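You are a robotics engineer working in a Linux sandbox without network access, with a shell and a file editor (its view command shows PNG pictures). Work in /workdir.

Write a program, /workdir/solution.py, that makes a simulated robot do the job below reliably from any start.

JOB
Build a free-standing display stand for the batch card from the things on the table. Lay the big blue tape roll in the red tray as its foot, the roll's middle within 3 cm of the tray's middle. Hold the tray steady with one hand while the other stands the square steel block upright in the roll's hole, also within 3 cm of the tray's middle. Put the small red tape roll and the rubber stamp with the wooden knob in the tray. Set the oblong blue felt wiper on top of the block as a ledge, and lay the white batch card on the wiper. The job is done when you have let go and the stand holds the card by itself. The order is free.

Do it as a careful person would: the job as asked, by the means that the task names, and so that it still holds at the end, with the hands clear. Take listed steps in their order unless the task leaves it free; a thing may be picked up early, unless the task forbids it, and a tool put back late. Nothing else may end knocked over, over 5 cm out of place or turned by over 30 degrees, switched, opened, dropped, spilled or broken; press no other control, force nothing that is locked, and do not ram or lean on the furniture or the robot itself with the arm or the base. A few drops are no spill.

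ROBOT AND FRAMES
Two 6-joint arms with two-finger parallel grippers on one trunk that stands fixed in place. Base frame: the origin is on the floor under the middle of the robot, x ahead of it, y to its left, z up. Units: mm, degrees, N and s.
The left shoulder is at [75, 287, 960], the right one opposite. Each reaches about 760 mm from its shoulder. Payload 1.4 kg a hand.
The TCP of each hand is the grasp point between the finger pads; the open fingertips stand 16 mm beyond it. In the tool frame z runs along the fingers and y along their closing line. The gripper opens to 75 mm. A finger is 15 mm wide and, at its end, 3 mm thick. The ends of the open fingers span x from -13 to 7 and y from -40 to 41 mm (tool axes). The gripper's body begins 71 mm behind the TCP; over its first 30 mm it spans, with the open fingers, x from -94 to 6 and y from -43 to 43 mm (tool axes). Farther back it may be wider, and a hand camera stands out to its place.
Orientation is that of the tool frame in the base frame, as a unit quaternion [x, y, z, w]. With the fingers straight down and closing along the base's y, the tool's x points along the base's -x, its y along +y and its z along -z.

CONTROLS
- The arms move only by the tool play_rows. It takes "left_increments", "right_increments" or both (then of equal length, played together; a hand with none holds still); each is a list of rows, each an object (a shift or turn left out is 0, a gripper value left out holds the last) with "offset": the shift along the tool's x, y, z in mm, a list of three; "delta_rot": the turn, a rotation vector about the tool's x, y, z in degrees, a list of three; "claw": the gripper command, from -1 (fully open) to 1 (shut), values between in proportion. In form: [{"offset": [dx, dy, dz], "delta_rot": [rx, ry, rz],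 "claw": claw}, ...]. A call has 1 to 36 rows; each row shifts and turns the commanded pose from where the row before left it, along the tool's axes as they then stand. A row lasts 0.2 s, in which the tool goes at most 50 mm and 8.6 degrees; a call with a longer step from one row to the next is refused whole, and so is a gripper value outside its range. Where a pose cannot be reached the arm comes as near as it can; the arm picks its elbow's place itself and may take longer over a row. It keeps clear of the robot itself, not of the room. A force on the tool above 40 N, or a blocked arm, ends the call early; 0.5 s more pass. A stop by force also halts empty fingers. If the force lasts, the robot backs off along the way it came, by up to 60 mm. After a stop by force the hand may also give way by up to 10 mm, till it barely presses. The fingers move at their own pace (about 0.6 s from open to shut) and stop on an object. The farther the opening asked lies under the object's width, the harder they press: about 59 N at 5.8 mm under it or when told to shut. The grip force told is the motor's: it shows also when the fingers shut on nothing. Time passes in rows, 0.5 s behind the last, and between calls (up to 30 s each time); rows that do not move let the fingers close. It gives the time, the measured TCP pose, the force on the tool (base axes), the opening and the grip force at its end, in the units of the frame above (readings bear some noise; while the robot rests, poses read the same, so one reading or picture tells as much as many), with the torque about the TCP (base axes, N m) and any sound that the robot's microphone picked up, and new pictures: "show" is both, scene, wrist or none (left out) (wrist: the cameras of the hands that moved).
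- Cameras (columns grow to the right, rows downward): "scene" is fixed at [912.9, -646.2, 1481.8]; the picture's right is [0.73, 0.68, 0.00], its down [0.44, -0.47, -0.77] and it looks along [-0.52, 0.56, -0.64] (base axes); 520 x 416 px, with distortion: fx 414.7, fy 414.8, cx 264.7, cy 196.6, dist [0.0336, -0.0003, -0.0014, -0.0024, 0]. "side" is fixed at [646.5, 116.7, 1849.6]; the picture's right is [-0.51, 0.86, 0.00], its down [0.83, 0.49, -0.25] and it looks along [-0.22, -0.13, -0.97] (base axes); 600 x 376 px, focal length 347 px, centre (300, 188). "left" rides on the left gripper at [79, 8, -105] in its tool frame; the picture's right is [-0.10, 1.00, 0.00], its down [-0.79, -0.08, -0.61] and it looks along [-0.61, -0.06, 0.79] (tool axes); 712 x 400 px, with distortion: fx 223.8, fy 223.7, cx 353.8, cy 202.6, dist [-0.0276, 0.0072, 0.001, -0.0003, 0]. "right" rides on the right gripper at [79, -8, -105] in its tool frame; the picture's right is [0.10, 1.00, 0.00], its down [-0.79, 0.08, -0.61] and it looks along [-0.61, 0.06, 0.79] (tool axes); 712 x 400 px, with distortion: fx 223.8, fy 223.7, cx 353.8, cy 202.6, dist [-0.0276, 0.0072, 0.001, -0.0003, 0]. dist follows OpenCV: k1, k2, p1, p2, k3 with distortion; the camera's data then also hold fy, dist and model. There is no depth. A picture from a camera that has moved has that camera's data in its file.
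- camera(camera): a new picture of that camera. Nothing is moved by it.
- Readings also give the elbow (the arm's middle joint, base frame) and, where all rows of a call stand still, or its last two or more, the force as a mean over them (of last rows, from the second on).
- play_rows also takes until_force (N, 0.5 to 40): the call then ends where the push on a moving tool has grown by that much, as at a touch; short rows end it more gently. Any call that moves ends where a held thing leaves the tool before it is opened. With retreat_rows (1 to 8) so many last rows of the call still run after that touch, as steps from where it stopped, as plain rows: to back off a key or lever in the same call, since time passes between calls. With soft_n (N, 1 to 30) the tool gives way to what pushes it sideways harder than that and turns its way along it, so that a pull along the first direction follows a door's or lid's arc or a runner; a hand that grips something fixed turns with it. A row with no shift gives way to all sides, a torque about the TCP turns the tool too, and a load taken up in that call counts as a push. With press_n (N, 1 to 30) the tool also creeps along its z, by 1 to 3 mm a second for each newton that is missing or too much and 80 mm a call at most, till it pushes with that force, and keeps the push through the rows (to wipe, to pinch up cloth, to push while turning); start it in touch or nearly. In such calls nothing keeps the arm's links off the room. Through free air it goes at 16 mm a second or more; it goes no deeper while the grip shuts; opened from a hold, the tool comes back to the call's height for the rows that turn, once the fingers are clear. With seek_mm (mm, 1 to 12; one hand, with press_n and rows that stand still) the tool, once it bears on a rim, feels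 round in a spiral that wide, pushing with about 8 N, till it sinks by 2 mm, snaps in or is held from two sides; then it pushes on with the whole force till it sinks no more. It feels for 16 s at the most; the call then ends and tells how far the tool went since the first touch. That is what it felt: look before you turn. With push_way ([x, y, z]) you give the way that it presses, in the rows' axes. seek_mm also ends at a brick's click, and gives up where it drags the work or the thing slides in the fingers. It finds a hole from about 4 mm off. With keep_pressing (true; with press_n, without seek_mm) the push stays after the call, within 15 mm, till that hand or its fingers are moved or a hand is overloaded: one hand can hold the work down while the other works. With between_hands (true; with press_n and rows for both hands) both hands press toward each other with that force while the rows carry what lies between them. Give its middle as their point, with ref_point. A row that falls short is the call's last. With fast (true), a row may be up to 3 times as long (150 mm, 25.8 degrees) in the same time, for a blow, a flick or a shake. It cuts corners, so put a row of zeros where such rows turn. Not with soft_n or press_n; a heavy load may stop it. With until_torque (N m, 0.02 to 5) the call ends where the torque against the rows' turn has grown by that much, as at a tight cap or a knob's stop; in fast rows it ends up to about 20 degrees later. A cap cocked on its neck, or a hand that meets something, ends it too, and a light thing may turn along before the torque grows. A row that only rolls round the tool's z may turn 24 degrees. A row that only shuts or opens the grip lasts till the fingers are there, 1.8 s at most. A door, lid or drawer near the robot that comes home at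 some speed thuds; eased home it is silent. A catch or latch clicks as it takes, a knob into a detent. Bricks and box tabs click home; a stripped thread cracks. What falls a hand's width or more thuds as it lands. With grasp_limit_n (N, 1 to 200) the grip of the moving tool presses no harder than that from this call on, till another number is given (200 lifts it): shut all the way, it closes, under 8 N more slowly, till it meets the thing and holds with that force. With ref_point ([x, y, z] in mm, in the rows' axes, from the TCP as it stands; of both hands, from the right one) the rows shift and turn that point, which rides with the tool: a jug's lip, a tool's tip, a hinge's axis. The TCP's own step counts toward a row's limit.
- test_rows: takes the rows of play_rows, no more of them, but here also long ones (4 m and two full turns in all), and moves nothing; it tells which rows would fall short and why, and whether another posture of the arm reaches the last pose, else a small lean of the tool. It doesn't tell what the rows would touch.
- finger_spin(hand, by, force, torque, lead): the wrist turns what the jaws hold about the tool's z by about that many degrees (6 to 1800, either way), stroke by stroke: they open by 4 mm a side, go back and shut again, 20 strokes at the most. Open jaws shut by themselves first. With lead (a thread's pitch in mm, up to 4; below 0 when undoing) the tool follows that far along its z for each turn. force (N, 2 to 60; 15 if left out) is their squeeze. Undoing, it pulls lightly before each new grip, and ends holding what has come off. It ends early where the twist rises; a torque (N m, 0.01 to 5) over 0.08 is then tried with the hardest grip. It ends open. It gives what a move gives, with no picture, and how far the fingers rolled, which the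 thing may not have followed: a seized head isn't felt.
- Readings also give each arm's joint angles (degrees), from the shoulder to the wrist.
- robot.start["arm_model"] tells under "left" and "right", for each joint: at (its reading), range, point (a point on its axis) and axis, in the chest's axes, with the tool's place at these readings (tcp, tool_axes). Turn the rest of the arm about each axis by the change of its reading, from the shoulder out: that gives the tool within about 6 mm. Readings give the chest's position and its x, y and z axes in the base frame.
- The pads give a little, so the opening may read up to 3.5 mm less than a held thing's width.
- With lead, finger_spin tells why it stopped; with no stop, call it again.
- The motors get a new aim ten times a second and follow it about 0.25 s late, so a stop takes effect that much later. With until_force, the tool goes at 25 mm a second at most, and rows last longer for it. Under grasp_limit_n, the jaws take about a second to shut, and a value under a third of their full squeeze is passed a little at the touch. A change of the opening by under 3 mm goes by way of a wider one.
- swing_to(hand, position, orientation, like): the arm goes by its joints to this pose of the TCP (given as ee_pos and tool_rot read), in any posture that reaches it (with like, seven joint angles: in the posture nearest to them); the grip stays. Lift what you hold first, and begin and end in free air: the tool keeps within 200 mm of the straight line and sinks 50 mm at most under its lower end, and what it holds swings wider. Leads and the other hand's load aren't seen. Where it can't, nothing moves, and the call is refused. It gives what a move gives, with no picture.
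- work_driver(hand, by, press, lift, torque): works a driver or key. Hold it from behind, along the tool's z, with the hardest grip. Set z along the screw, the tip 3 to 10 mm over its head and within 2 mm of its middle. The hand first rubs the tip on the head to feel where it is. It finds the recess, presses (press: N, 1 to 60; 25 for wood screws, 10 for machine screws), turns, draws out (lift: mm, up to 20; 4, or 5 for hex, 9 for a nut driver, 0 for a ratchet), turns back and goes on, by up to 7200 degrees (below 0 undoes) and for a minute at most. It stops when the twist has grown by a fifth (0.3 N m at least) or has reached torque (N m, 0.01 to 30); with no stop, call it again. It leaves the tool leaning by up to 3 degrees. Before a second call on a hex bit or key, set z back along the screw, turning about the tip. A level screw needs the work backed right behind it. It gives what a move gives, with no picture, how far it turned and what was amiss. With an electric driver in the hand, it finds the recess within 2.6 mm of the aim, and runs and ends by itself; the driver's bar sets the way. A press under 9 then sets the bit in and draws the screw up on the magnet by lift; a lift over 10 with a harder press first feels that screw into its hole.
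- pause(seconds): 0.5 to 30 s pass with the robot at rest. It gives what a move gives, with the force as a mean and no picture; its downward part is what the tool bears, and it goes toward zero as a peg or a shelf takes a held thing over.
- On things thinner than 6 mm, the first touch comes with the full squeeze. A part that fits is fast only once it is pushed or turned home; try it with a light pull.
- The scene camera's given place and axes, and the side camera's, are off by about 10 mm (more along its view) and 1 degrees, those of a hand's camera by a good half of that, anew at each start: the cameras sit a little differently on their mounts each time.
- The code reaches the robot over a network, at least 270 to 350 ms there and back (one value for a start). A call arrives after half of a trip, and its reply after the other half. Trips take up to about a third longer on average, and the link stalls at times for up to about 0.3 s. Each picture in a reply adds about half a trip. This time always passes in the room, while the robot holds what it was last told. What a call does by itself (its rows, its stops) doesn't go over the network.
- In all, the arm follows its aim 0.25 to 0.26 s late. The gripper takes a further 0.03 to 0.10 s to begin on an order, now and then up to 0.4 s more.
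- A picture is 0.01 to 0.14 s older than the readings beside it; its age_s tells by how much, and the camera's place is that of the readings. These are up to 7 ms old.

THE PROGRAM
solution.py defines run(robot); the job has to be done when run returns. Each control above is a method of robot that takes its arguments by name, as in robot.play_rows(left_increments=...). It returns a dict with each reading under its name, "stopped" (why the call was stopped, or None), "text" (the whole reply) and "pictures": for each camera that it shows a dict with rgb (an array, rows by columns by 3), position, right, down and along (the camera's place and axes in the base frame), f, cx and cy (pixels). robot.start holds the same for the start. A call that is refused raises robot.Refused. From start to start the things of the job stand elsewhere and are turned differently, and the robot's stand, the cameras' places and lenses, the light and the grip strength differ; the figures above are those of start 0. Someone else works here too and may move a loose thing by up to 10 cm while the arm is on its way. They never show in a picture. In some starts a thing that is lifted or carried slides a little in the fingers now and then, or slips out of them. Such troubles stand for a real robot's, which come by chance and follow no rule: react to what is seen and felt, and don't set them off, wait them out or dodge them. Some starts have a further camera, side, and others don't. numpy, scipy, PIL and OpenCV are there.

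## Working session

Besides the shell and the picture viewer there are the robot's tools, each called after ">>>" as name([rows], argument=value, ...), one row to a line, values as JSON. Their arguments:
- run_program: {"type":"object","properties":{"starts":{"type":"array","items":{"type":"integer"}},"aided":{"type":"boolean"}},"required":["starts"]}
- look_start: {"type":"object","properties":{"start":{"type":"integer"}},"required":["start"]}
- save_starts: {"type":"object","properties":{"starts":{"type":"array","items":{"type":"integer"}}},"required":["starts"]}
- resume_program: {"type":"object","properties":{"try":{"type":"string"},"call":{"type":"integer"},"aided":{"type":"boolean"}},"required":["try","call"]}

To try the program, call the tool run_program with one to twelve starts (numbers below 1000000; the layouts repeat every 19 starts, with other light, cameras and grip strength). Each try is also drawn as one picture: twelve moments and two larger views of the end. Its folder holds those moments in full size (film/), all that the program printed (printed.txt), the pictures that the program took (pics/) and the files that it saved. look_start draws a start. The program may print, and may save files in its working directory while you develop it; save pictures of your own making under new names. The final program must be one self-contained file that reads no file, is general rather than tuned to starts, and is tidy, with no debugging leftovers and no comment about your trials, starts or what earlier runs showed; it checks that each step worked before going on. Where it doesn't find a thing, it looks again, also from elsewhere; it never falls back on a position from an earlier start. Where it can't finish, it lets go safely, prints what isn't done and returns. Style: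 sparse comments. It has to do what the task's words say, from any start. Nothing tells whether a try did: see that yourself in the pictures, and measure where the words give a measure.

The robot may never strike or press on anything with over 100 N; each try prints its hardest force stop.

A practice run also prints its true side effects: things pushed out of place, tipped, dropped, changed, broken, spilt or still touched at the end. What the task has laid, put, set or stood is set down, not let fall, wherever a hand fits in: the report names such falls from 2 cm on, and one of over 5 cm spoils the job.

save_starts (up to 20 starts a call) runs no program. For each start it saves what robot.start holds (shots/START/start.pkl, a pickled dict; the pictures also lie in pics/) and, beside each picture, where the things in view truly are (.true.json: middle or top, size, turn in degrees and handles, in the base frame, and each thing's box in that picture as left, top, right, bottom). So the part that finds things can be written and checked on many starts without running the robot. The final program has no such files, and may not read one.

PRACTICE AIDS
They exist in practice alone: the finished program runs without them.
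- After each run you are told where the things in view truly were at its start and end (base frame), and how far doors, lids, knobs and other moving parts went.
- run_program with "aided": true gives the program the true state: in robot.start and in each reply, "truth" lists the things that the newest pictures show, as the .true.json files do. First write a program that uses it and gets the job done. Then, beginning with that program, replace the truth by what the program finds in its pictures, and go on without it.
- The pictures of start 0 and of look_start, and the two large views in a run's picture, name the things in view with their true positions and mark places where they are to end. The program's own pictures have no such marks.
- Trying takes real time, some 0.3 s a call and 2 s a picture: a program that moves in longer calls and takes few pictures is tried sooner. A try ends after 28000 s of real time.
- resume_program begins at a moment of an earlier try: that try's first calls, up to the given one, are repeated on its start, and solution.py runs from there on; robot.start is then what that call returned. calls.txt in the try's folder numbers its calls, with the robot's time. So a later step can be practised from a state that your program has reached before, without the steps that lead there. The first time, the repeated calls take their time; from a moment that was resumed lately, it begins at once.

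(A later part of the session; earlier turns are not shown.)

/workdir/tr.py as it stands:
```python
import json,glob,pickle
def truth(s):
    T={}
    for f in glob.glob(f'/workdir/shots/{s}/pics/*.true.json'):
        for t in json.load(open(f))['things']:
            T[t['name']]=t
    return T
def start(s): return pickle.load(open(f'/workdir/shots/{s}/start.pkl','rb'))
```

View /workdir/v/sc0.png

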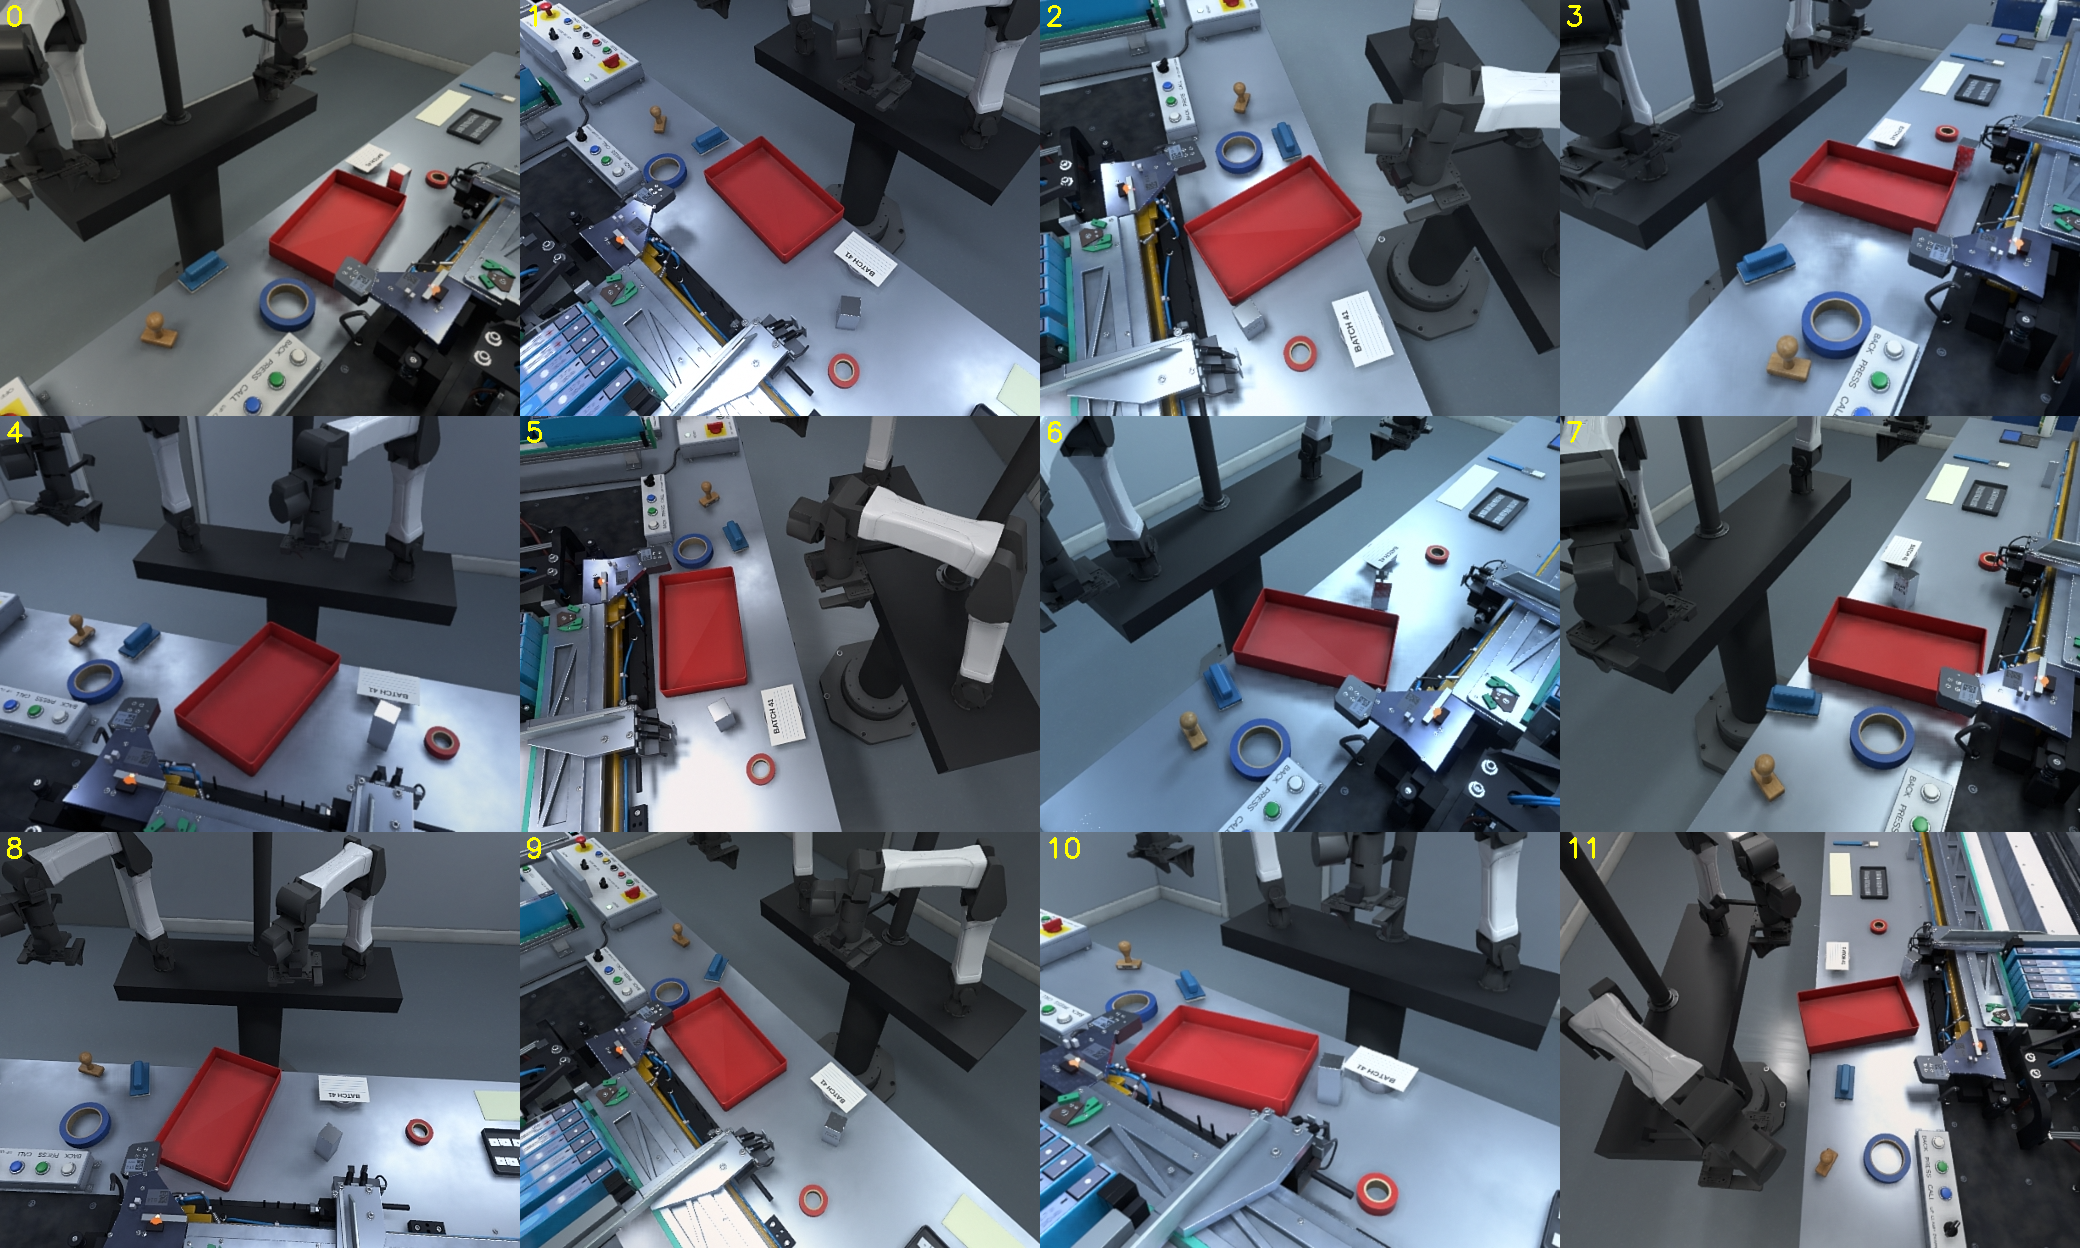

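View /workdir/v/sc1.png

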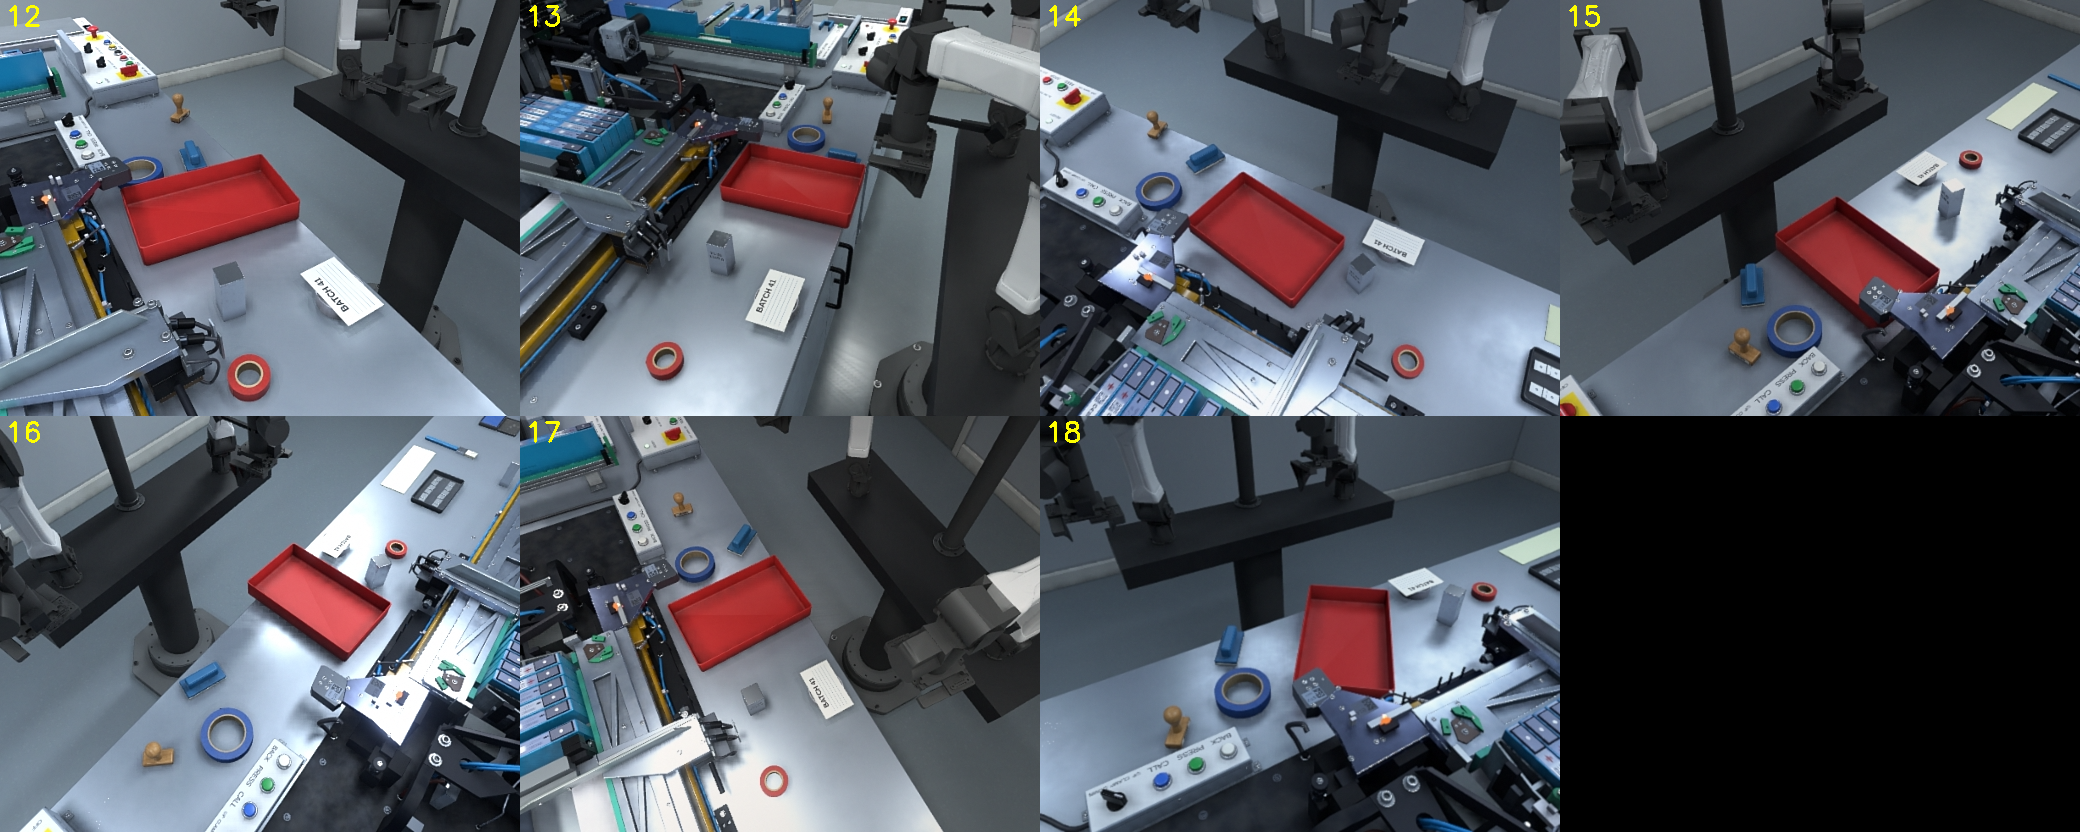

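```bash
cd /workdir && python3 -c "
from tr import *
import cv2,numpy as np
ims=[]
for s in range(9):
    im=start(s)['pictures']['side']['rgb'][:,:,::-1].copy()
    print(im.shape,start(s)['pictures']['side']['f'],start(s)['pictures']['left']['f'],start(s)['pictures']['left']['rgb'].shape)
    im=cv2.resize(im,(600,376))
    cv2.putText(im,str(s),(5,25),0,0.9,(0,255,255),2); ims.append(im)
cv2.imwrite(f'v/sd.png',np.vstack([np.hstack(ims[i:i+3]) for i in range(0,9,3)]))
cv2.imwrite('v/a.png',cv2.resize(start(12)['pictures']['scene']['rgb'][:,:,::-1],None,fx=3,fy=3,interpolation=cv2.INTER_CUBIC))
cv2.imwrite('v/b.png',cv2.resize(start(3)['pictures']['scene']['rgb'][:,:,::-1],None,fx=3,fy=3,interpolation=cv2.INTER_CUBIC))
"
```

```text
(376, 600, 3) 347.0 223.8 (400, 712, 3)
(376, 600, 3) 353.5 223.8 (400, 712, 3)
(376, 600, 3) 381.6 223.8 (400, 712, 3)
(376, 600, 3) 371.1 223.8 (400, 712, 3)
(376, 600, 3) 515.9 223.8 (400, 712, 3)
(376, 600, 3) 299.8 223.8 (400, 712, 3)
(376, 600, 3) 350.6 223.8 (400, 712, 3)
(376, 600, 3) 453.4 223.8 (400, 712, 3)
(376, 600, 3) 432.6 223.8 (400, 712, 3)
```

View /workdir/v/sd.png

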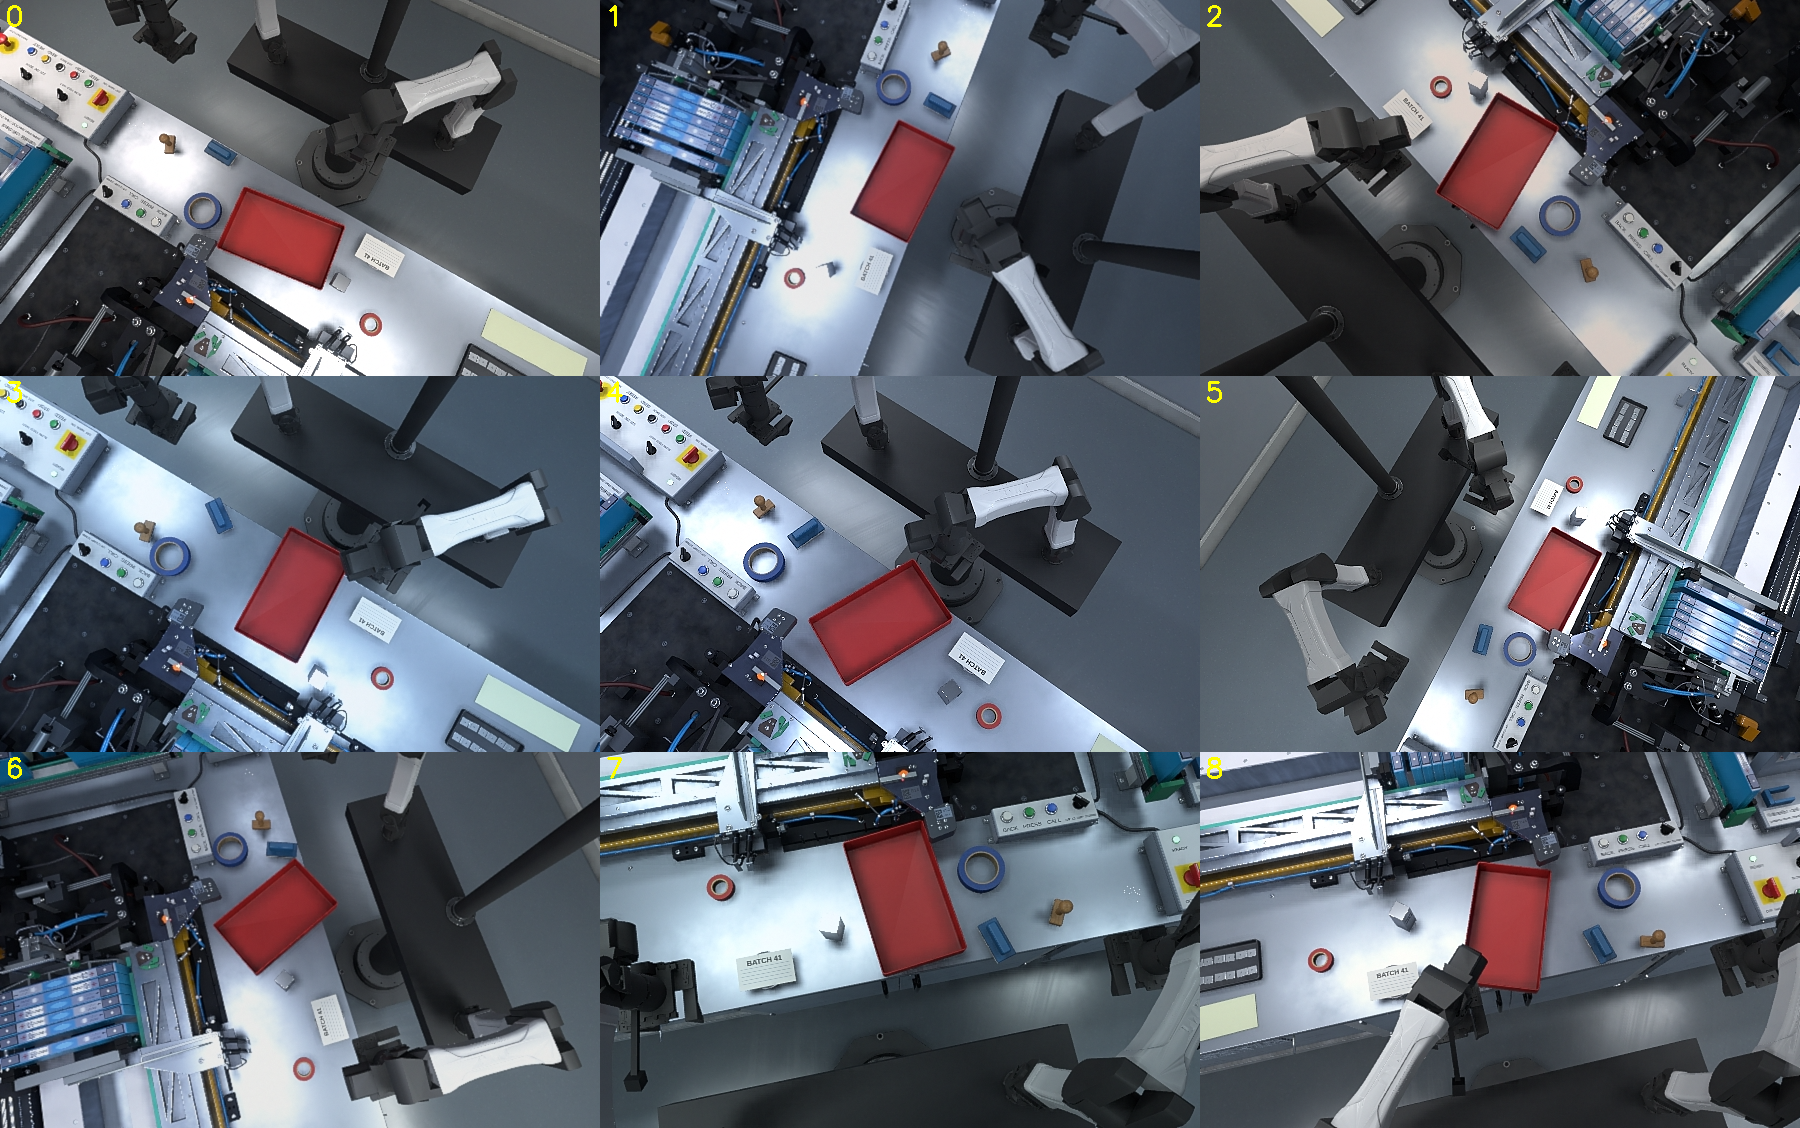

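View /workdir/v/b.png

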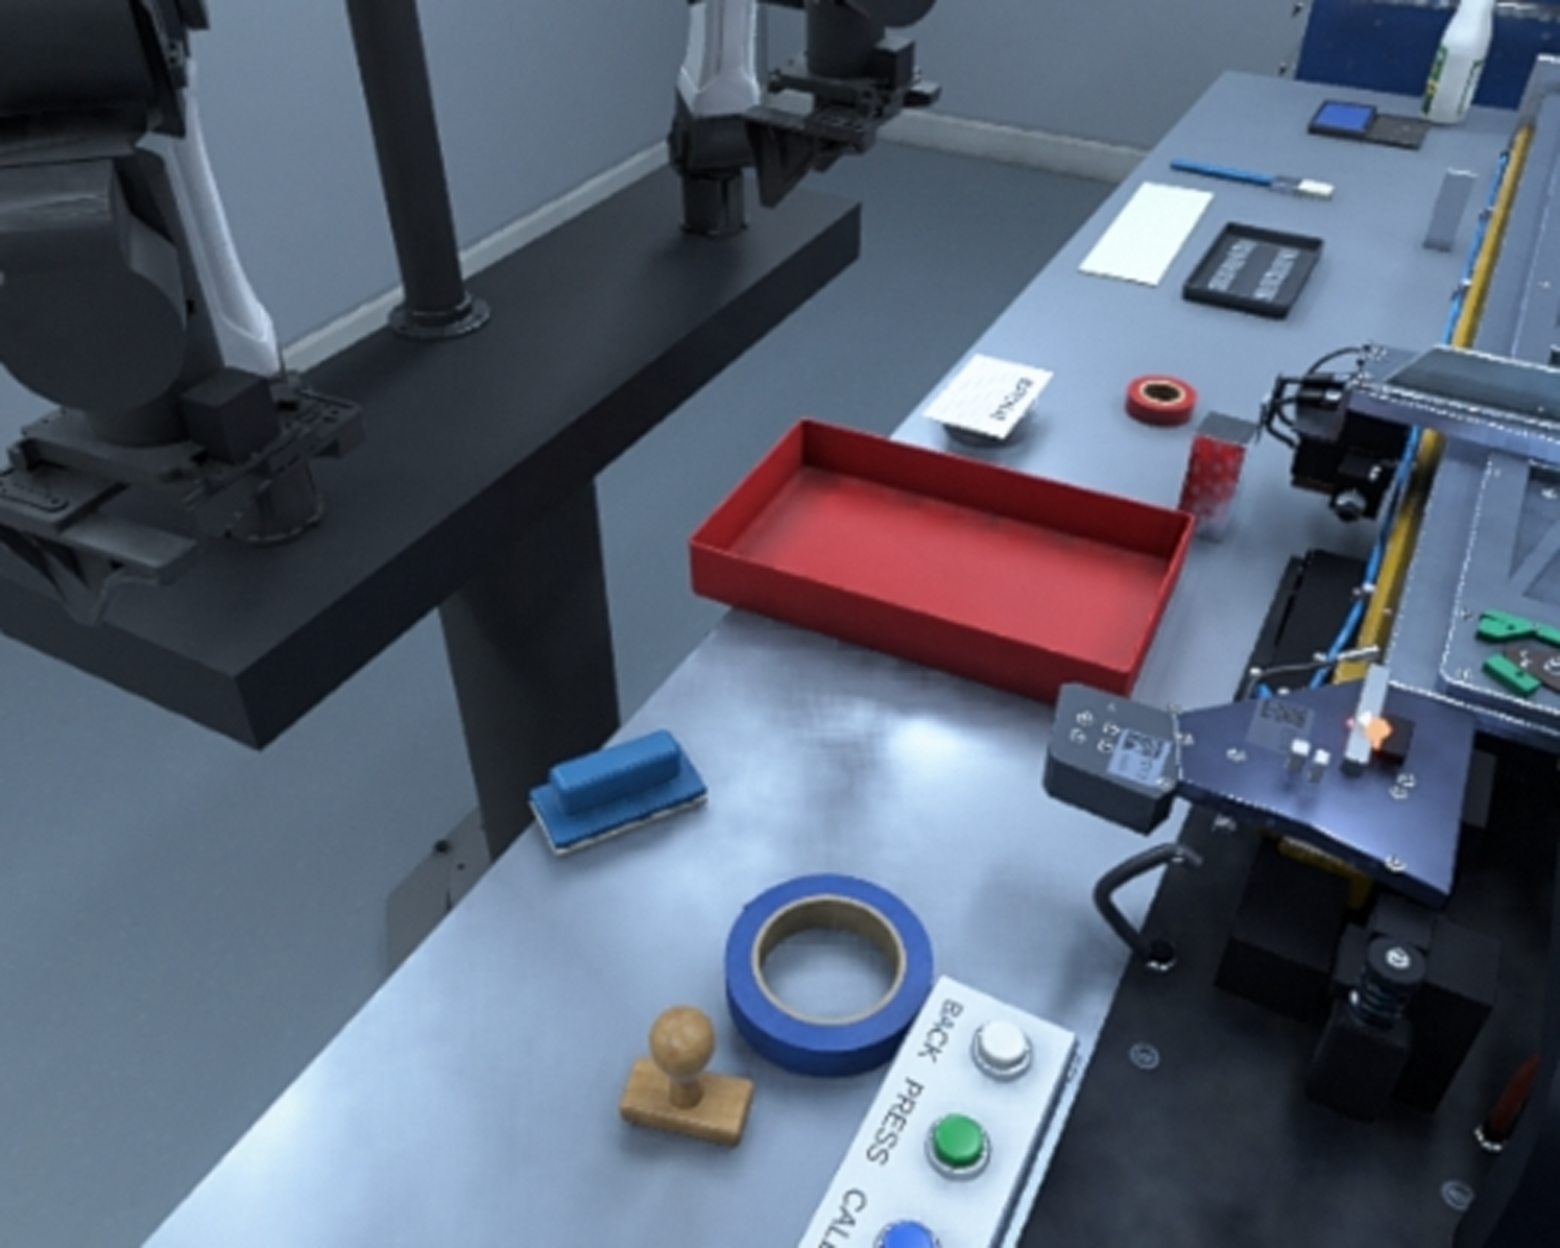

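```bash
cd /workdir && mkdir -p dev && cat > dev/kin.py <<'E'
import numpy as np, cv2, pickle, time
from scipy.spatial.transform import Rotation as Rot

def rv(v): return cv2.Rodrigues(np.asarray(v,float))[0]
def logr(R): return Rot.from_matrix(R).as_rotvec()
def tool(az,tilt,roll=0.):
    return Rot.from_euler('ZYZ',[az,180-tilt,roll],degrees=True).as_matrix()
def fk(m,q):
    R=np.eye(3); t=np.zeros(3); pts=[]
    for a,p,at,qq in zip(m['axis'],m['point'],m['at'],q):
        a=np.array(a); p=np.array(p)
        pts.append(R@p+t)
        if not a.any(): continue
        r=rv(a/np.linalg.norm(a)*np.radians(qq-at))
        t=t+R@(p-r@p); R=R@r
    return R@np.array(m['tcp'])+t+[0,0,960], R@np.array(m['tool_axes']).T, np.array(pts)+[0,0,960]
E
python3 -c "
import sys; sys.path.insert(0,'dev')
from kin import *
from tr import *
np.set_printoptions(precision=2,suppress=True)
print(tool(0,0)); print(tool(0,45))
for s in (0,6):
  for h in ('left','right'):
    m=start(s)['arm_model'][h]
    for q in ([0,0,0,90,0,90,0],[0,0,0,90,90,90,0],[10,0,0,90,0,100,10]):
        p,R,pts=fk(m,q); print(h,q,p,R.T.ravel(),pts.ravel())
"

```

```text
[[-1.  0.  0.]
 [ 0.  1.  0.]
 [-0.  0. -1.]]
[[-0.71  0.    0.71]
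 [ 0.    1.    0.  ]
 [-0.71  0.   -0.71]]
left [0, 0, 0, 90, 0, 90, 0] [ 565.26  300.05 1240.04] [ 0.  0. -1. -0.  1.  0.  1.  0.  0.] [  60.    300.    919.1    80.    299.99  960.     80.    299.99  960.
   80.02  299.99 1223.97  324.97  299.94 1284.04  399.03  300.02 1323.53
  434.27  300.   1284.07]
left [0, 0, 0, 90, 90, 90, 0] [ 280.97  300.05 1043.75] [-1.  0. -0.  0.  1.  0.  0.  0. -1.] [  60.    300.    919.1    80.    299.99  960.     80.    299.99  960.
   80.02  299.99 1223.97  324.97  299.94 1284.04  364.45  300.02 1209.97
  325.    299.99 1174.74]
left [10, 0, 0, 90, 0, 100, 10] [ 560.11  233.53 1240.7 ] [ 0.   -0.17 -0.98 -0.    0.98 -0.17  1.    0.    0.  ] [  60.    300.    919.1    79.7   296.52  960.     79.7   296.52  960.
   79.71  296.52 1223.97  320.93  253.93 1284.04  393.89  241.14 1323.53
  429.12  241.12 1284.07]
right [0, 0, 0, 90, 0, 90, 0] [ 565.33 -299.96 1240.04] [-0.  0. -1. -0.  1.  0.  1.  0. -0.] [  60.   -300.    919.1    79.94 -299.98  960.     79.94 -299.98  960.
   80.   -300.01 1223.97  325.01 -300.   1284.03  399.07 -300.   1323.53
  434.31 -300.   1284.09]
right [0, 0, 0, 90, 90, 90, 0] [ 281.02 -299.98 1043.7 ] [-1. -0.  0.  0.  1.  0. -0.  0. -1.] [  60.   -300.    919.1    79.94 -299.98  960.     79.94 -299.98  960.
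   80.   -300.01 1223.97  325.01 -300.   1284.03  364.51 -300.01 1209.97
  325.07 -300.01 1174.73]
right [10, 0, 0, 90, 0, 100, 10] [ 560.18 -233.44 1240.71] [-0.    0.17 -0.98 -0.    0.98  0.17  1.    0.   -0.  ] [  60.   -300.    919.1    79.63 -296.51  960.     79.63 -296.51  960.
   79.69 -296.53 1223.97  320.98 -253.98 1284.03  393.92 -241.13 1323.53
  429.16 -241.12 1284.09]
left [0, 0, 0, 90, 0, 90, 0] [ 565.31  300.   1240.01] [ 0.  0. -1.  0.  1.  0.  1. -0. -0.] [  60.    300.    919.1    80.    300.    960.     80.    300.    960.
   80.    300.   1223.98  325.    299.97 1284.    398.98  299.97 1323.47
  434.31  300.02 1284.01]
left [0, 0, 0, 90, 90, 90, 0] [ 281.02  300.01 1043.7 ] [-1.  0. -0.  0.  1. -0. -0. -0. -1.] [  60.    300.    919.1    80.    300.    960.     80.    300.    960.
   80.    300.   1223.98  325.    299.97 1284.    364.47  299.97 1210.02
  325.01  300.02 1174.7 ]
left [10, 0, 0, 90, 0, 100, 10] [ 560.15  233.49 1240.69] [ 0.   -0.17 -0.98  0.    0.98 -0.17  1.   -0.   -0.  ] [  60.    300.    919.1    79.7   296.53  960.     79.7   296.53  960.
   79.7   296.53 1223.98  320.97  253.95 1284.    393.83  241.1  1323.47
  429.15  241.15 1284.01]
right [0, 0, 0, 90, 0, 90, 0] [ 565.22 -300.01 1240.02] [ 0. -0. -1.  0.  1. -0.  1. -0.  0.] [  60.   -300.    919.1    80.03 -299.95  960.     80.03 -299.95  960.
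   80.02 -299.94 1223.99  324.98 -299.94 1283.95  398.9  -299.99 1323.47
  434.28 -300.01 1283.99]
right [0, 0, 0, 90, 90, 90, 0] [ 281.04 -300.   1043.7 ] [-1. -0. -0. -0.  1. -0.  0. -0. -1.] [  60.   -300.    919.1    80.03 -299.95  960.     80.03 -299.95  960.
   80.02 -299.94 1223.99  324.98 -299.94 1283.95  364.49 -299.99 1210.03
  325.01 -300.01 1174.65]
right [10, 0, 0, 90, 0, 100, 10] [ 560.07 -233.52 1240.69] [ 0.    0.17 -0.98  0.    0.98  0.17  1.   -0.    0.  ] [  60.   -300.    919.1    79.72 -296.47  960.     79.72 -296.47  960.
   79.7  -296.47 1223.99  320.94 -253.93 1283.95  393.75 -241.14 1323.47
  429.13 -241.16 1283.99]
```

>>> save_starts(starts=[19,20,21,22,23,24,25,26,27,28,29,30,31,32,33,34,35,36,37])

```text
shots/19: start.pkl, pics/000_scene.true.json, pics/000_right.true.json, pics/000_left.true.json, pics/000_side.true.json
shots/20: start.pkl, pics/000_scene.true.json, pics/000_right.true.json, pics/000_left.true.json, pics/000_side.true.json
shots/21: start.pkl, pics/000_scene.true.json, pics/000_right.true.json, pics/000_left.true.json, pics/000_side.true.json
shots/22: start.pkl, pics/000_scene.true.json, pics/000_right.true.json, pics/000_left.true.json, pics/000_side.true.json
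shots/23: start.pkl, pics/000_scene.true.json, pics/000_right.true.json, pics/000_left.true.json, pics/000_side.true.json
shots/24: start.pkl, pics/000_scene.true.json, pics/000_right.true.json, pics/000_left.true.json, pics/000_side.true.json
shots/25: start.pkl, pics/000_scene.true.json, pics/000_right.true.json, pics/000_left.true.json, pics/000_side.true.json
shots/26: start.pkl, pics/000_scene.true.json, pics/000_right.true.json, pics/000_left.true.json, pics/000_side.true.json
shots/27: start.pkl, pics/000_scene.true.json, pics/000_right.true.json, pics/000_left.true.json, pics/000_side.true.json
shots/28: start.pkl, pics/000_scene.true.json, pics/000_right.true.json, pics/000_left.true.json, pics/000_side.true.json
shots/29: start.pkl, pics/000_scene.true.json, pics/000_right.true.json, pics/000_left.true.json, pics/000_side.true.json
shots/30: start.pkl, pics/000_scene.true.json, pics/000_right.true.json, pics/000_left.true.json, pics/000_side.true.json
shots/31: start.pkl, pics/000_scene.true.json, pics/000_right.true.json, pics/000_left.true.json, pics/000_side.true.json
shots/32: start.pkl, pics/000_scene.true.json, pics/000_right.true.json, pics/000_left.true.json, pics/000_side.true.json
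shots/33: start.pkl, pics/000_scene.true.json, pics/000_right.true.json, pics/000_left.true.json, pics/000_side.true.json
shots/34: start.pkl, pics/000_scene.true.json, pics/000_right.true.json, pics/000_left.true.json, pics/000_side.true.json
shots/35: start.pkl, pics/000_scene.true.json, pics/000_right.true.json, pics/000_left.true.json, pics/000_side.true.json
shots/36: start.pkl, pics/000_scene.true.json, pics/000_right.true.json, pics/000_left.true.json, pics/000_side.true.json
shots/37: start.pkl, pics/000_scene.true.json, pics/000_right.true.json, pics/000_left.true.json, pics/000_side.true.json
```

```bash
cd /workdir && python3 -c "
from tr import *
for s in range(19,38):
    d=start(s); T=truth(s); T0=truth(s-19)
    print(s,list(d['pictures']),d['pictures']['scene']['position'],start(s-19)['pictures']['scene']['position'],T['height gauge block']['centre'],T0['height gauge block']['centre'],d['pictures']['left']['f'],d['pictures']['left']['dist'],d['left_finger_gap'])
"
cat > dev/base.py <<'E'
import numpy as np, cv2, pickle, time
from scipy.spatial.transform import Rotation as Rot
np.set_printoptions(precision=1,suppress=True,linewidth=200)
SIDE={'left':1,'right':-1}
def rv(v): return cv2.Rodrigues(np.asarray(v,float))[0]
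def logr(R): return Rot.from_matrix(R).as_rotvec()
def tool(az,tilt,roll=0.):
    return Rot.from_euler('ZYZ',[az,180-tilt,roll],degrees=True).as_matrix()
def ik(h,p,R):
    s=SIDE[h]
    W=p-166.3*R[:,2]-44*R[:,0]-np.array([60,300*s,960])
    yaw=np.arctan2(W[1],W[0]); L=rv([0,0,-yaw])@R
    z=L[:,2]; pitch=np.arctan2(-z[2],z[0]); j5=np.arcsin(np.clip(z[1],-1,1))
    M=rv([0,0,-j5])@rv([0,-pitch,0])@L
    j6=np.arctan2(M[2,1],M[1,1])
    r=np.hypot(W[0],W[1])-20-74*np.cos(pitch); hh=W[2]+74*np.sin(pitch)
    d=np.hypot(r,hh); a,b=264,252.2
    bend=np.arccos(np.clip((d*d-a*a-b*b)/(2*a*b),-1,1))
    j2=np.arctan2(r,hh)-np.arctan2(b*np.sin(bend),a+b*np.cos(bend))
    j3=bend+np.arctan2(60,245); j4=pitch-j2-(j3-np.pi/2)
    return np.degrees([-s*yaw,j2,0,j3,j4,np.pi/2+s*j5,-s*j6]),d
LOG=[]
class Arm:
    def __init__(s,robot,h):
        s.r=robot; s.h=h; s.last=robot.start; s.p,s.R=s.read()
    def read(s,r=None):
        r=r or s.last
        return np.array(r[s.h+'_ee_pos']),Rot.from_quat(r[s.h+'_tool_rot']).as_matrix()
    def rows(s,p,R,step=40,rstep=8):
        w=logr(s.R.T@R); n=max(1,int(np.ceil(max(np.linalg.norm(p-s.p)/step,np.degrees(np.linalg.norm(w))/rstep))))
        out=[]; d=(p-s.p)/n; Rc=s.R
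        for i in range(n):
            out.append({'offset':(Rc.T@d).tolist(),'delta_rot':np.degrees(w/n).tolist()}); Rc=Rc@rv(w/n)
        s.p=np.array(p,float); s.R=R
        return out
    def play(s,rows,tag='',**k):
        r=s.r.play_rows(**{s.h+'_increments':rows},**k); s.last=r
        p,R=s.read()
        print(tag,s.h,'t',r['time'],'cmd',s.p,'err',p-s.p,'rot',np.degrees(logr(R@s.R.T)),'F',r[s.h+'_force'],'gap',r[s.h+'_finger_gap'],r[s.h+'_grip_force'],'q',r[s.h+'_joint angles'],'ik',ik(s.h,s.p,s.R)[0],r['stopped'])
        LOG.append(dict(r,tag=tag,hand=s.h,cp=s.p.copy(),cR=s.R.copy()))
        return r
    def go(s,p,R=None,tag='',step=40,still=2,**k):
        return s.play(s.rows(np.array(p,float),s.R if R is None else R,step)+[{}]*still,tag,**k)
    def claw(s,c,tag='',**k):
        return s.play([{'claw':c},{},{}],tag,**k)
def run(robot):
    try: main(robot)
    finally: pickle.dump([robot.start]+LOG,open('log.pkl','wb'))
E
cat dev/base.py > solution.py; cat >> solution.py <<'E'
def main(robot):
    T={t['name']:t for t in (robot.start['truth']['things'] if isinstance(robot.start['truth'],dict) else robot.start['truth'])}
    L=Arm(robot,'left'); Rr=Arm(robot,'right')
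    for A,names in ((L,['height gauge block','insulating tape','batch card','reject tray']),(Rr,['masking tape','felt wiper','rubber stamp','reject tray'])):
        p0,R0=A.p.copy(),A.R.copy()
        for n in names:
            c=np.array(T[n]['centre']); top=T[n]['foot_top_z'][1]
            az=np.degrees(np.arctan2(c[1]-300*SIDE[A.h],c[0]-60))
            R=tool(az,35)
            g=np.array([c[0],c[1],top])
            hi=g-R[:,2]*100; hi[2]=960
            r=A.go(hi,R,n+' hi',show='wrist')
            lo=g-R[:,2]*50; lo[2]=max(lo[2],880)
            A.go(lo,R,n+' lo',show='wrist')
            A.go(hi,R,n+' hi2')
        print(r['text'])
        A.claw(1,'shut',show='both'); A.claw(0,'half',show='wrist'); A.claw(-1)
        A.go(p0,R0,'home')
E
```

```text
19 ['scene', 'right', 'left', 'side'] [ 764.4 -544.9 1669.6] [ 912.9 -646.2 1481.8] [588.0, 223.0, 825.0] [588.0, 223.0, 825.0] 223.8 [-0.0276  0.0072  0.001  -0.0003  0.    ] 74.8
20 ['scene', 'right', 'left', 'side'] [ 977.1  440.6 1660.1] [ 943.9  456.3 1670.6] [645.0, 343.0, 825.0] [645.0, 343.0, 825.0] 223.8 [-0.0276  0.0072  0.001  -0.0003  0.    ] 74.8
21 ['scene', 'right', 'left', 'side'] [1025.9 -458.9 1541.2] [ 619.9  486.5 1659.6] [659.0, 215.0, 825.0] [659.0, 215.0, 825.0] 223.8 [-0.0276  0.0072  0.001  -0.0003  0.    ] 74.8
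22 ['scene', 'right', 'left', 'side'] [ 778.2  290.  1680.7] [ 745.1 -802.4 1405.2] [624.0, 128.0, 825.0] [624.0, 128.0, 825.0] 223.8 [-0.0276  0.0072  0.001  -0.0003  0.    ] 75.1
23 ['scene', 'right', 'left', 'side'] [1008.8  142.2 1628.9] [1078.3  201.1 1540.7] [526.0, 283.0, 825.0] [526.0, 283.0, 825.0] 223.8 [-0.0276  0.0072  0.001  -0.0003  0.    ] 75.0
24 ['scene', 'right', 'left', 'side'] [ 638.4  599.2 1561.7] [ 518.4  482.4 1686. ] [592.0, 218.0, 825.0] [592.0, 218.0, 825.0] 223.8 [-0.0276  0.0072  0.001  -0.0003  0.    ] 75.0
25 ['scene', 'right', 'left', 'side'] [1153.  -330.8 1435. ] [ 858.2 -625.4 1540.9] [503.0, 50.0, 825.0] [503.0, 50.0, 825.0] 223.8 [-0.0276  0.0072  0.001  -0.0003  0.    ] 74.8
26 ['scene', 'right', 'left', 'side'] [ 698.8 -622.3 1637.6] [ 655.6 -791.1 1481.4] [473.0, 24.0, 825.0] [473.0, 24.0, 825.0] 223.8 [-0.0276  0.0072  0.001  -0.0003  0.    ] 75.2
27 ['scene', 'right', 'left', 'side'] [ 819.  -510.4 1705.4] [1065.8   40.7 1709. ] [619.0, 189.0, 825.0] [619.0, 189.0, 825.0] 223.8 [-0.0276  0.0072  0.001  -0.0003  0.    ] 74.9
28 ['scene', 'right', 'left', 'side'] [ 634.9 -592.6 1754.6] [ 854.   472.1 1678.9] [555.0, 315.0, 825.0] [555.0, 315.0, 825.0] 223.8 [-0.0276  0.0072  0.001  -0.0003  0.    ] 75.0
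29 ['scene', 'right', 'left', 'side'] [1239.6   73.4 1410.2] [1057.3  426.7 1414.2] [506.0, 134.0, 825.0] [506.0, 134.0, 825.0] 223.8 [-0.0276  0.0072  0.001  -0.0003  0.    ] 74.7
30 ['scene', 'right', 'left', 'side'] [ 708.2 -616.9 1674. ] [ 458.7 -628.5 1698.5] [699.0, 186.0, 825.0] [699.0, 186.0, 825.0] 223.8 [-0.0276  0.0072  0.001  -0.0003  0.    ] 75.1
31 ['scene', 'right', 'left', 'side'] [ 551.8 -769.8 1642. ] [ 887.2  545.8 1406.8] [676.0, 105.0, 825.0] [676.0, 105.0, 825.0] 223.8 [-0.0276  0.0072  0.001  -0.0003  0.    ] 74.9
32 ['scene', 'right', 'left', 'side'] [ 964.9 -497.3 1584.9] [ 259.6  774.9 1515.7] [605.0, 232.0, 825.0] [605.0, 232.0, 825.0] 223.8 [-0.0276  0.0072  0.001  -0.0003  0.    ] 74.7
33 ['scene', 'right', 'left', 'side'] [1168.7  327.9 1570.5] [1071.3  346.1 1650.9] [632.0, 258.0, 825.0] [632.0, 258.0, 825.0] 223.8 [-0.0276  0.0072  0.001  -0.0003  0.    ] 75.2
34 ['scene', 'right', 'left', 'side'] [1006.   289.7 1621.5] [1081.6 -730.2 1774.4] [547.0, 230.0, 825.0] [547.0, 230.0, 825.0] 223.8 [-0.0276  0.0072  0.001  -0.0003  0.    ] 75.0
35 ['scene', 'right', 'left', 'side'] [1158.9 -544.1 1394.9] [ 867.1 -543.7 1657.8] [669.0, 240.0, 825.0] [669.0, 240.0, 825.0] 223.8 [-0.0276  0.0072  0.001  -0.0003  0.    ] 74.8
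36 ['scene', 'right', 'left', 'side'] [1132.2  276.5 1479.4] [ 687.8  404.9 1708.7] [628.0, 138.0, 825.0] [628.0, 138.0, 825.0] 223.8 [-0.0276  0.0072  0.001  -0.0003  0.    ] 74.9
37 ['scene', 'right', 'left', 'side'] [ 939.8 -691.8 1487.8] [1179.1 -467.8 1477. ] [643.0, 233.0, 825.0] [643.0, 233.0, 825.0] 223.8 [-0.0276  0.0072  0.001  -0.0003  0.    ] 75.1
```

>>> run_program(starts=[0], aided=true)

```text
start 0: the program ran to its end; ended at 71 s after 32 calls; force stops 0; side effects: none; picture: runs/003_start0/film.png
truly, at the start (base frame, mm): masking tape middle [611.0, -241.0, 792.0], turned -179.0 degrees; reject tray middle [560.0, 13.0, 805.0], turned -82.0 degrees; height gauge block middle [588.0, 223.0, 825.0], turned 178.0 degrees; insulating tape middle [644.0, 359.0, 789.0], turned -70.0 degrees; rubber stamp middle [483.0, -458.0, 819.0], turned -151.0 degrees; felt wiper middle [423.0, -301.0, 801.0], turned -92.0 degrees; batch card middle [460.0, 290.0, 811.0], turned -90.0 degrees; main switch middle [475.0, -707.0, 852.0], turned to 0.0 degrees (shut -90.0, open 0.0); thermal paste tub middle [460.0, 290.0, 795.0], turned -90.0 degrees; feed start button middle [450.0, -780.0, 847.0], slid to -0.0 (shut 0.0, open 5.0); feed stop button middle [450.0, -840.0, 847.0], slid to -0.0 (shut 0.0, open 5.0)
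truly, at the end (base frame, mm): masking tape middle [611.0, -241.0, 792.0], turned -179.0 degrees; reject tray middle [560.0, 13.0, 805.0], turned -82.0 degrees; height gauge block middle [588.0, 223.0, 825.0], turned 178.0 degrees; insulating tape middle [644.0, 359.0, 789.0], turned -70.0 degrees; rubber stamp middle [483.0, -458.0, 819.0], turned -151.0 degrees; felt wiper middle [423.0, -301.0, 801.0], turned -92.0 degrees; batch card middle [460.0, 290.0, 811.0], turned -90.0 degrees; main switch middle [475.0, -707.0, 852.0], turned to 0.0 degrees (shut -90.0, open 0.0); thermal paste tub middle [460.0, 290.0, 795.0], turned -90.0 degrees; feed start button middle [450.0, -780.0, 847.0], slid to -0.0 (shut 0.0, open 5.0); feed stop button middle [450.0, -840.0, 847.0], slid to -0.0 (shut 0.0, open 5.0)
truly, parts that move: main switch turns from -90 (shut) to 0 (open) degrees: 0 at the start, 0 to 0 on the way, 0 at the end; feed start button slides from 0 (shut) to 5 (open) mm: -0 at the start, -0 to -0 on the way, -0 at the end; feed stop button slides from 0 (shut) to 5 (open) mm: -0 at the start, -0 to -0 on the way, -0 at the end; stack pusher slides from 90 (shut) to -500 (open) mm: 0 at the start, 0 to 0 on the way, 0 at the end; pusher back button slides from 0 (shut) to 5 (open) mm: -0 at the start, -0 to -0 on the way, -0 at the end; stack press button slides from 0 (shut) to 5 (open) mm: -0 at the start, -0 to -0 on the way, -0 at the end; cell call button slides from 0 (shut) to 5 (open) mm: -0 at the start, -0 to -0 on the way, -0 at the end; clamp switch turns from -45 (shut) to 45 (open) degrees: -45 at the start, -45 to -45 on the way, -45 at the end
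429.3 -437.9  960. ] err [-0.6  0.8 -5. ] rot [0.2 0.3 0.4] F [-0.2, -0.6, -1.7] gap 74.8 0.1 q [-20.5, 5.5, 0.0, 108.6, 31.4, 89.7, -0.3] ik [-20.5   5.1   0.  108.   31.9  90.    0. ] None
reject tray hi right t 56.9 cmd [511.4 -17.4 960. ] err [-2.4 -2.8  2.4] rot [ 0.1 -0.3 -0.3] F [-5.7, -2.8, -1.3] gap 74.8 0.0 q [32.0, 35.6, 0.0, 66.0, 43.1, 90.3, 0.2] ik [32.  37.   0.  64.2 43.8 90.  -0. ] None
reject tray lo right t 59.0 cmd [535.7  -2.2 880. ] err [0.6 0.  6.9] rot [ 0.3 -0.7 -0.5] F [0.8, 0.3, 2.9] gap 74.8 0.0 q [32.1, 45.3, 0.0, 67.2, 31.8, 90.4, 0.3] ik [32.  46.2  0.  66.8 32.  90.  -0. ] None
reject tray hi2 right t 61.0 cmd [511.4 -17.4 960. ] err [-0.6 -1.4 -9.3] rot [-0.5  0.4 -0.4] F [-0.7, -0.4, -1.9] gap 74.8 0.1 q [32.0, 37.2, 0.0, 65.8, 42.6, 90.3, 0.1] ik [32.  37.   0.  64.2 43.8 90.  -0. ] None
time: 56.9
left_ee_pos: [257.6, 94.6, 1020.5]
left_tool_rot: [0.003, 1.0, -0.001, -0.002]
left_force: [2.0, -1.9, 1.4]
left_mean force: [2.32, -2.08, 1.54]
left_wrist_torque: [0.03, 0.0, -0.05]
left_finger_gap: 75.1
left_grip_force: 0.0
left_joint angles: [40.4, 10.7, 0.0, 83.7, 85.8, 89.8, 40.0]
left_elbow: [111.8, 250.7, 1221.6]
right_ee_pos: [509.0, -20.2, 962.4]
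right_tool_rot: [-0.261, 0.917, 0.082, 0.292]
right_force: [-5.7, -2.8, -1.3]
right_mean force: [-5.88, -3.33, -2.04]
right_wrist_torque: [0.02, -0.01, -0.02]
right_finger_gap: 74.8
right_grip_force: 0.0
right_joint angles: [32.0, 35.6, 0.0, 66.0, 43.1, 90.3, 0.2]
right_elbow: [204.8, -206.8, 1175.3]
right joints allow a turn about the tool's z of: [120.0, -120.0]
chest position: [0.0, -0.0, 959.8]
chest axes: [[1.0, 0.0, 0.0], [0.0, 1.0, 0.0], [0.0, 0.0, 1.0]]
shut right t 63.1 cmd [511.4 -17.4 960. ] err [-0.5 -1.5 -5.4] rot [-0.4  0.5 -0.4] F [-1.5, -1.0, -1.6] gap 0.1 44.5 q [32.0, 37.3, 0.0, 64.7, 43.8, 90.2, 0.1] ik [32.  37.   0.  64.2 43.8 90.  -0. ] None
half right t 65.3 cmd [511.4 -17.4 960. ] err [-0.4 -1.5 -5.3] rot [-0.4  0.5 -0.4] F [-1.2, -0.1, -2.5] gap 38.2 0.0 q [32.0, 37.3, 0.0, 64.6, 43.8, 90.2, 0.1] ik [32.  37.   0.  64.2 43.8 90.  -0. ] None
 right t 67.0 cmd [511.4 -17.4 960. ] err [-0.3 -1.6 -5.1] rot [-0.4  0.5 -0.4] F [-1.8, -0.5, -1.8] gap 75.0 0.0 q [32.0, 37.3, 0.0, 64.6, 43.8, 90.2, 0.1] ik [32.  37.   0.  64.2 43.8 90.  -0. ] None
home right t 70.9 cmd [ 259.5 -467.7 1021.9] err [ 0.2  0.1 -1.4] rot [ 0.1 -0.3 -0.2] F [-2.4, 1.5, -1.9] gap 75.0 0.1 q [-34.4, 5.4, 0.0, 89.6, 84.6, 90.3, -33.9] ik [-34.3   5.7   0.   89.1  85.1  90.6 -33.9] None
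```

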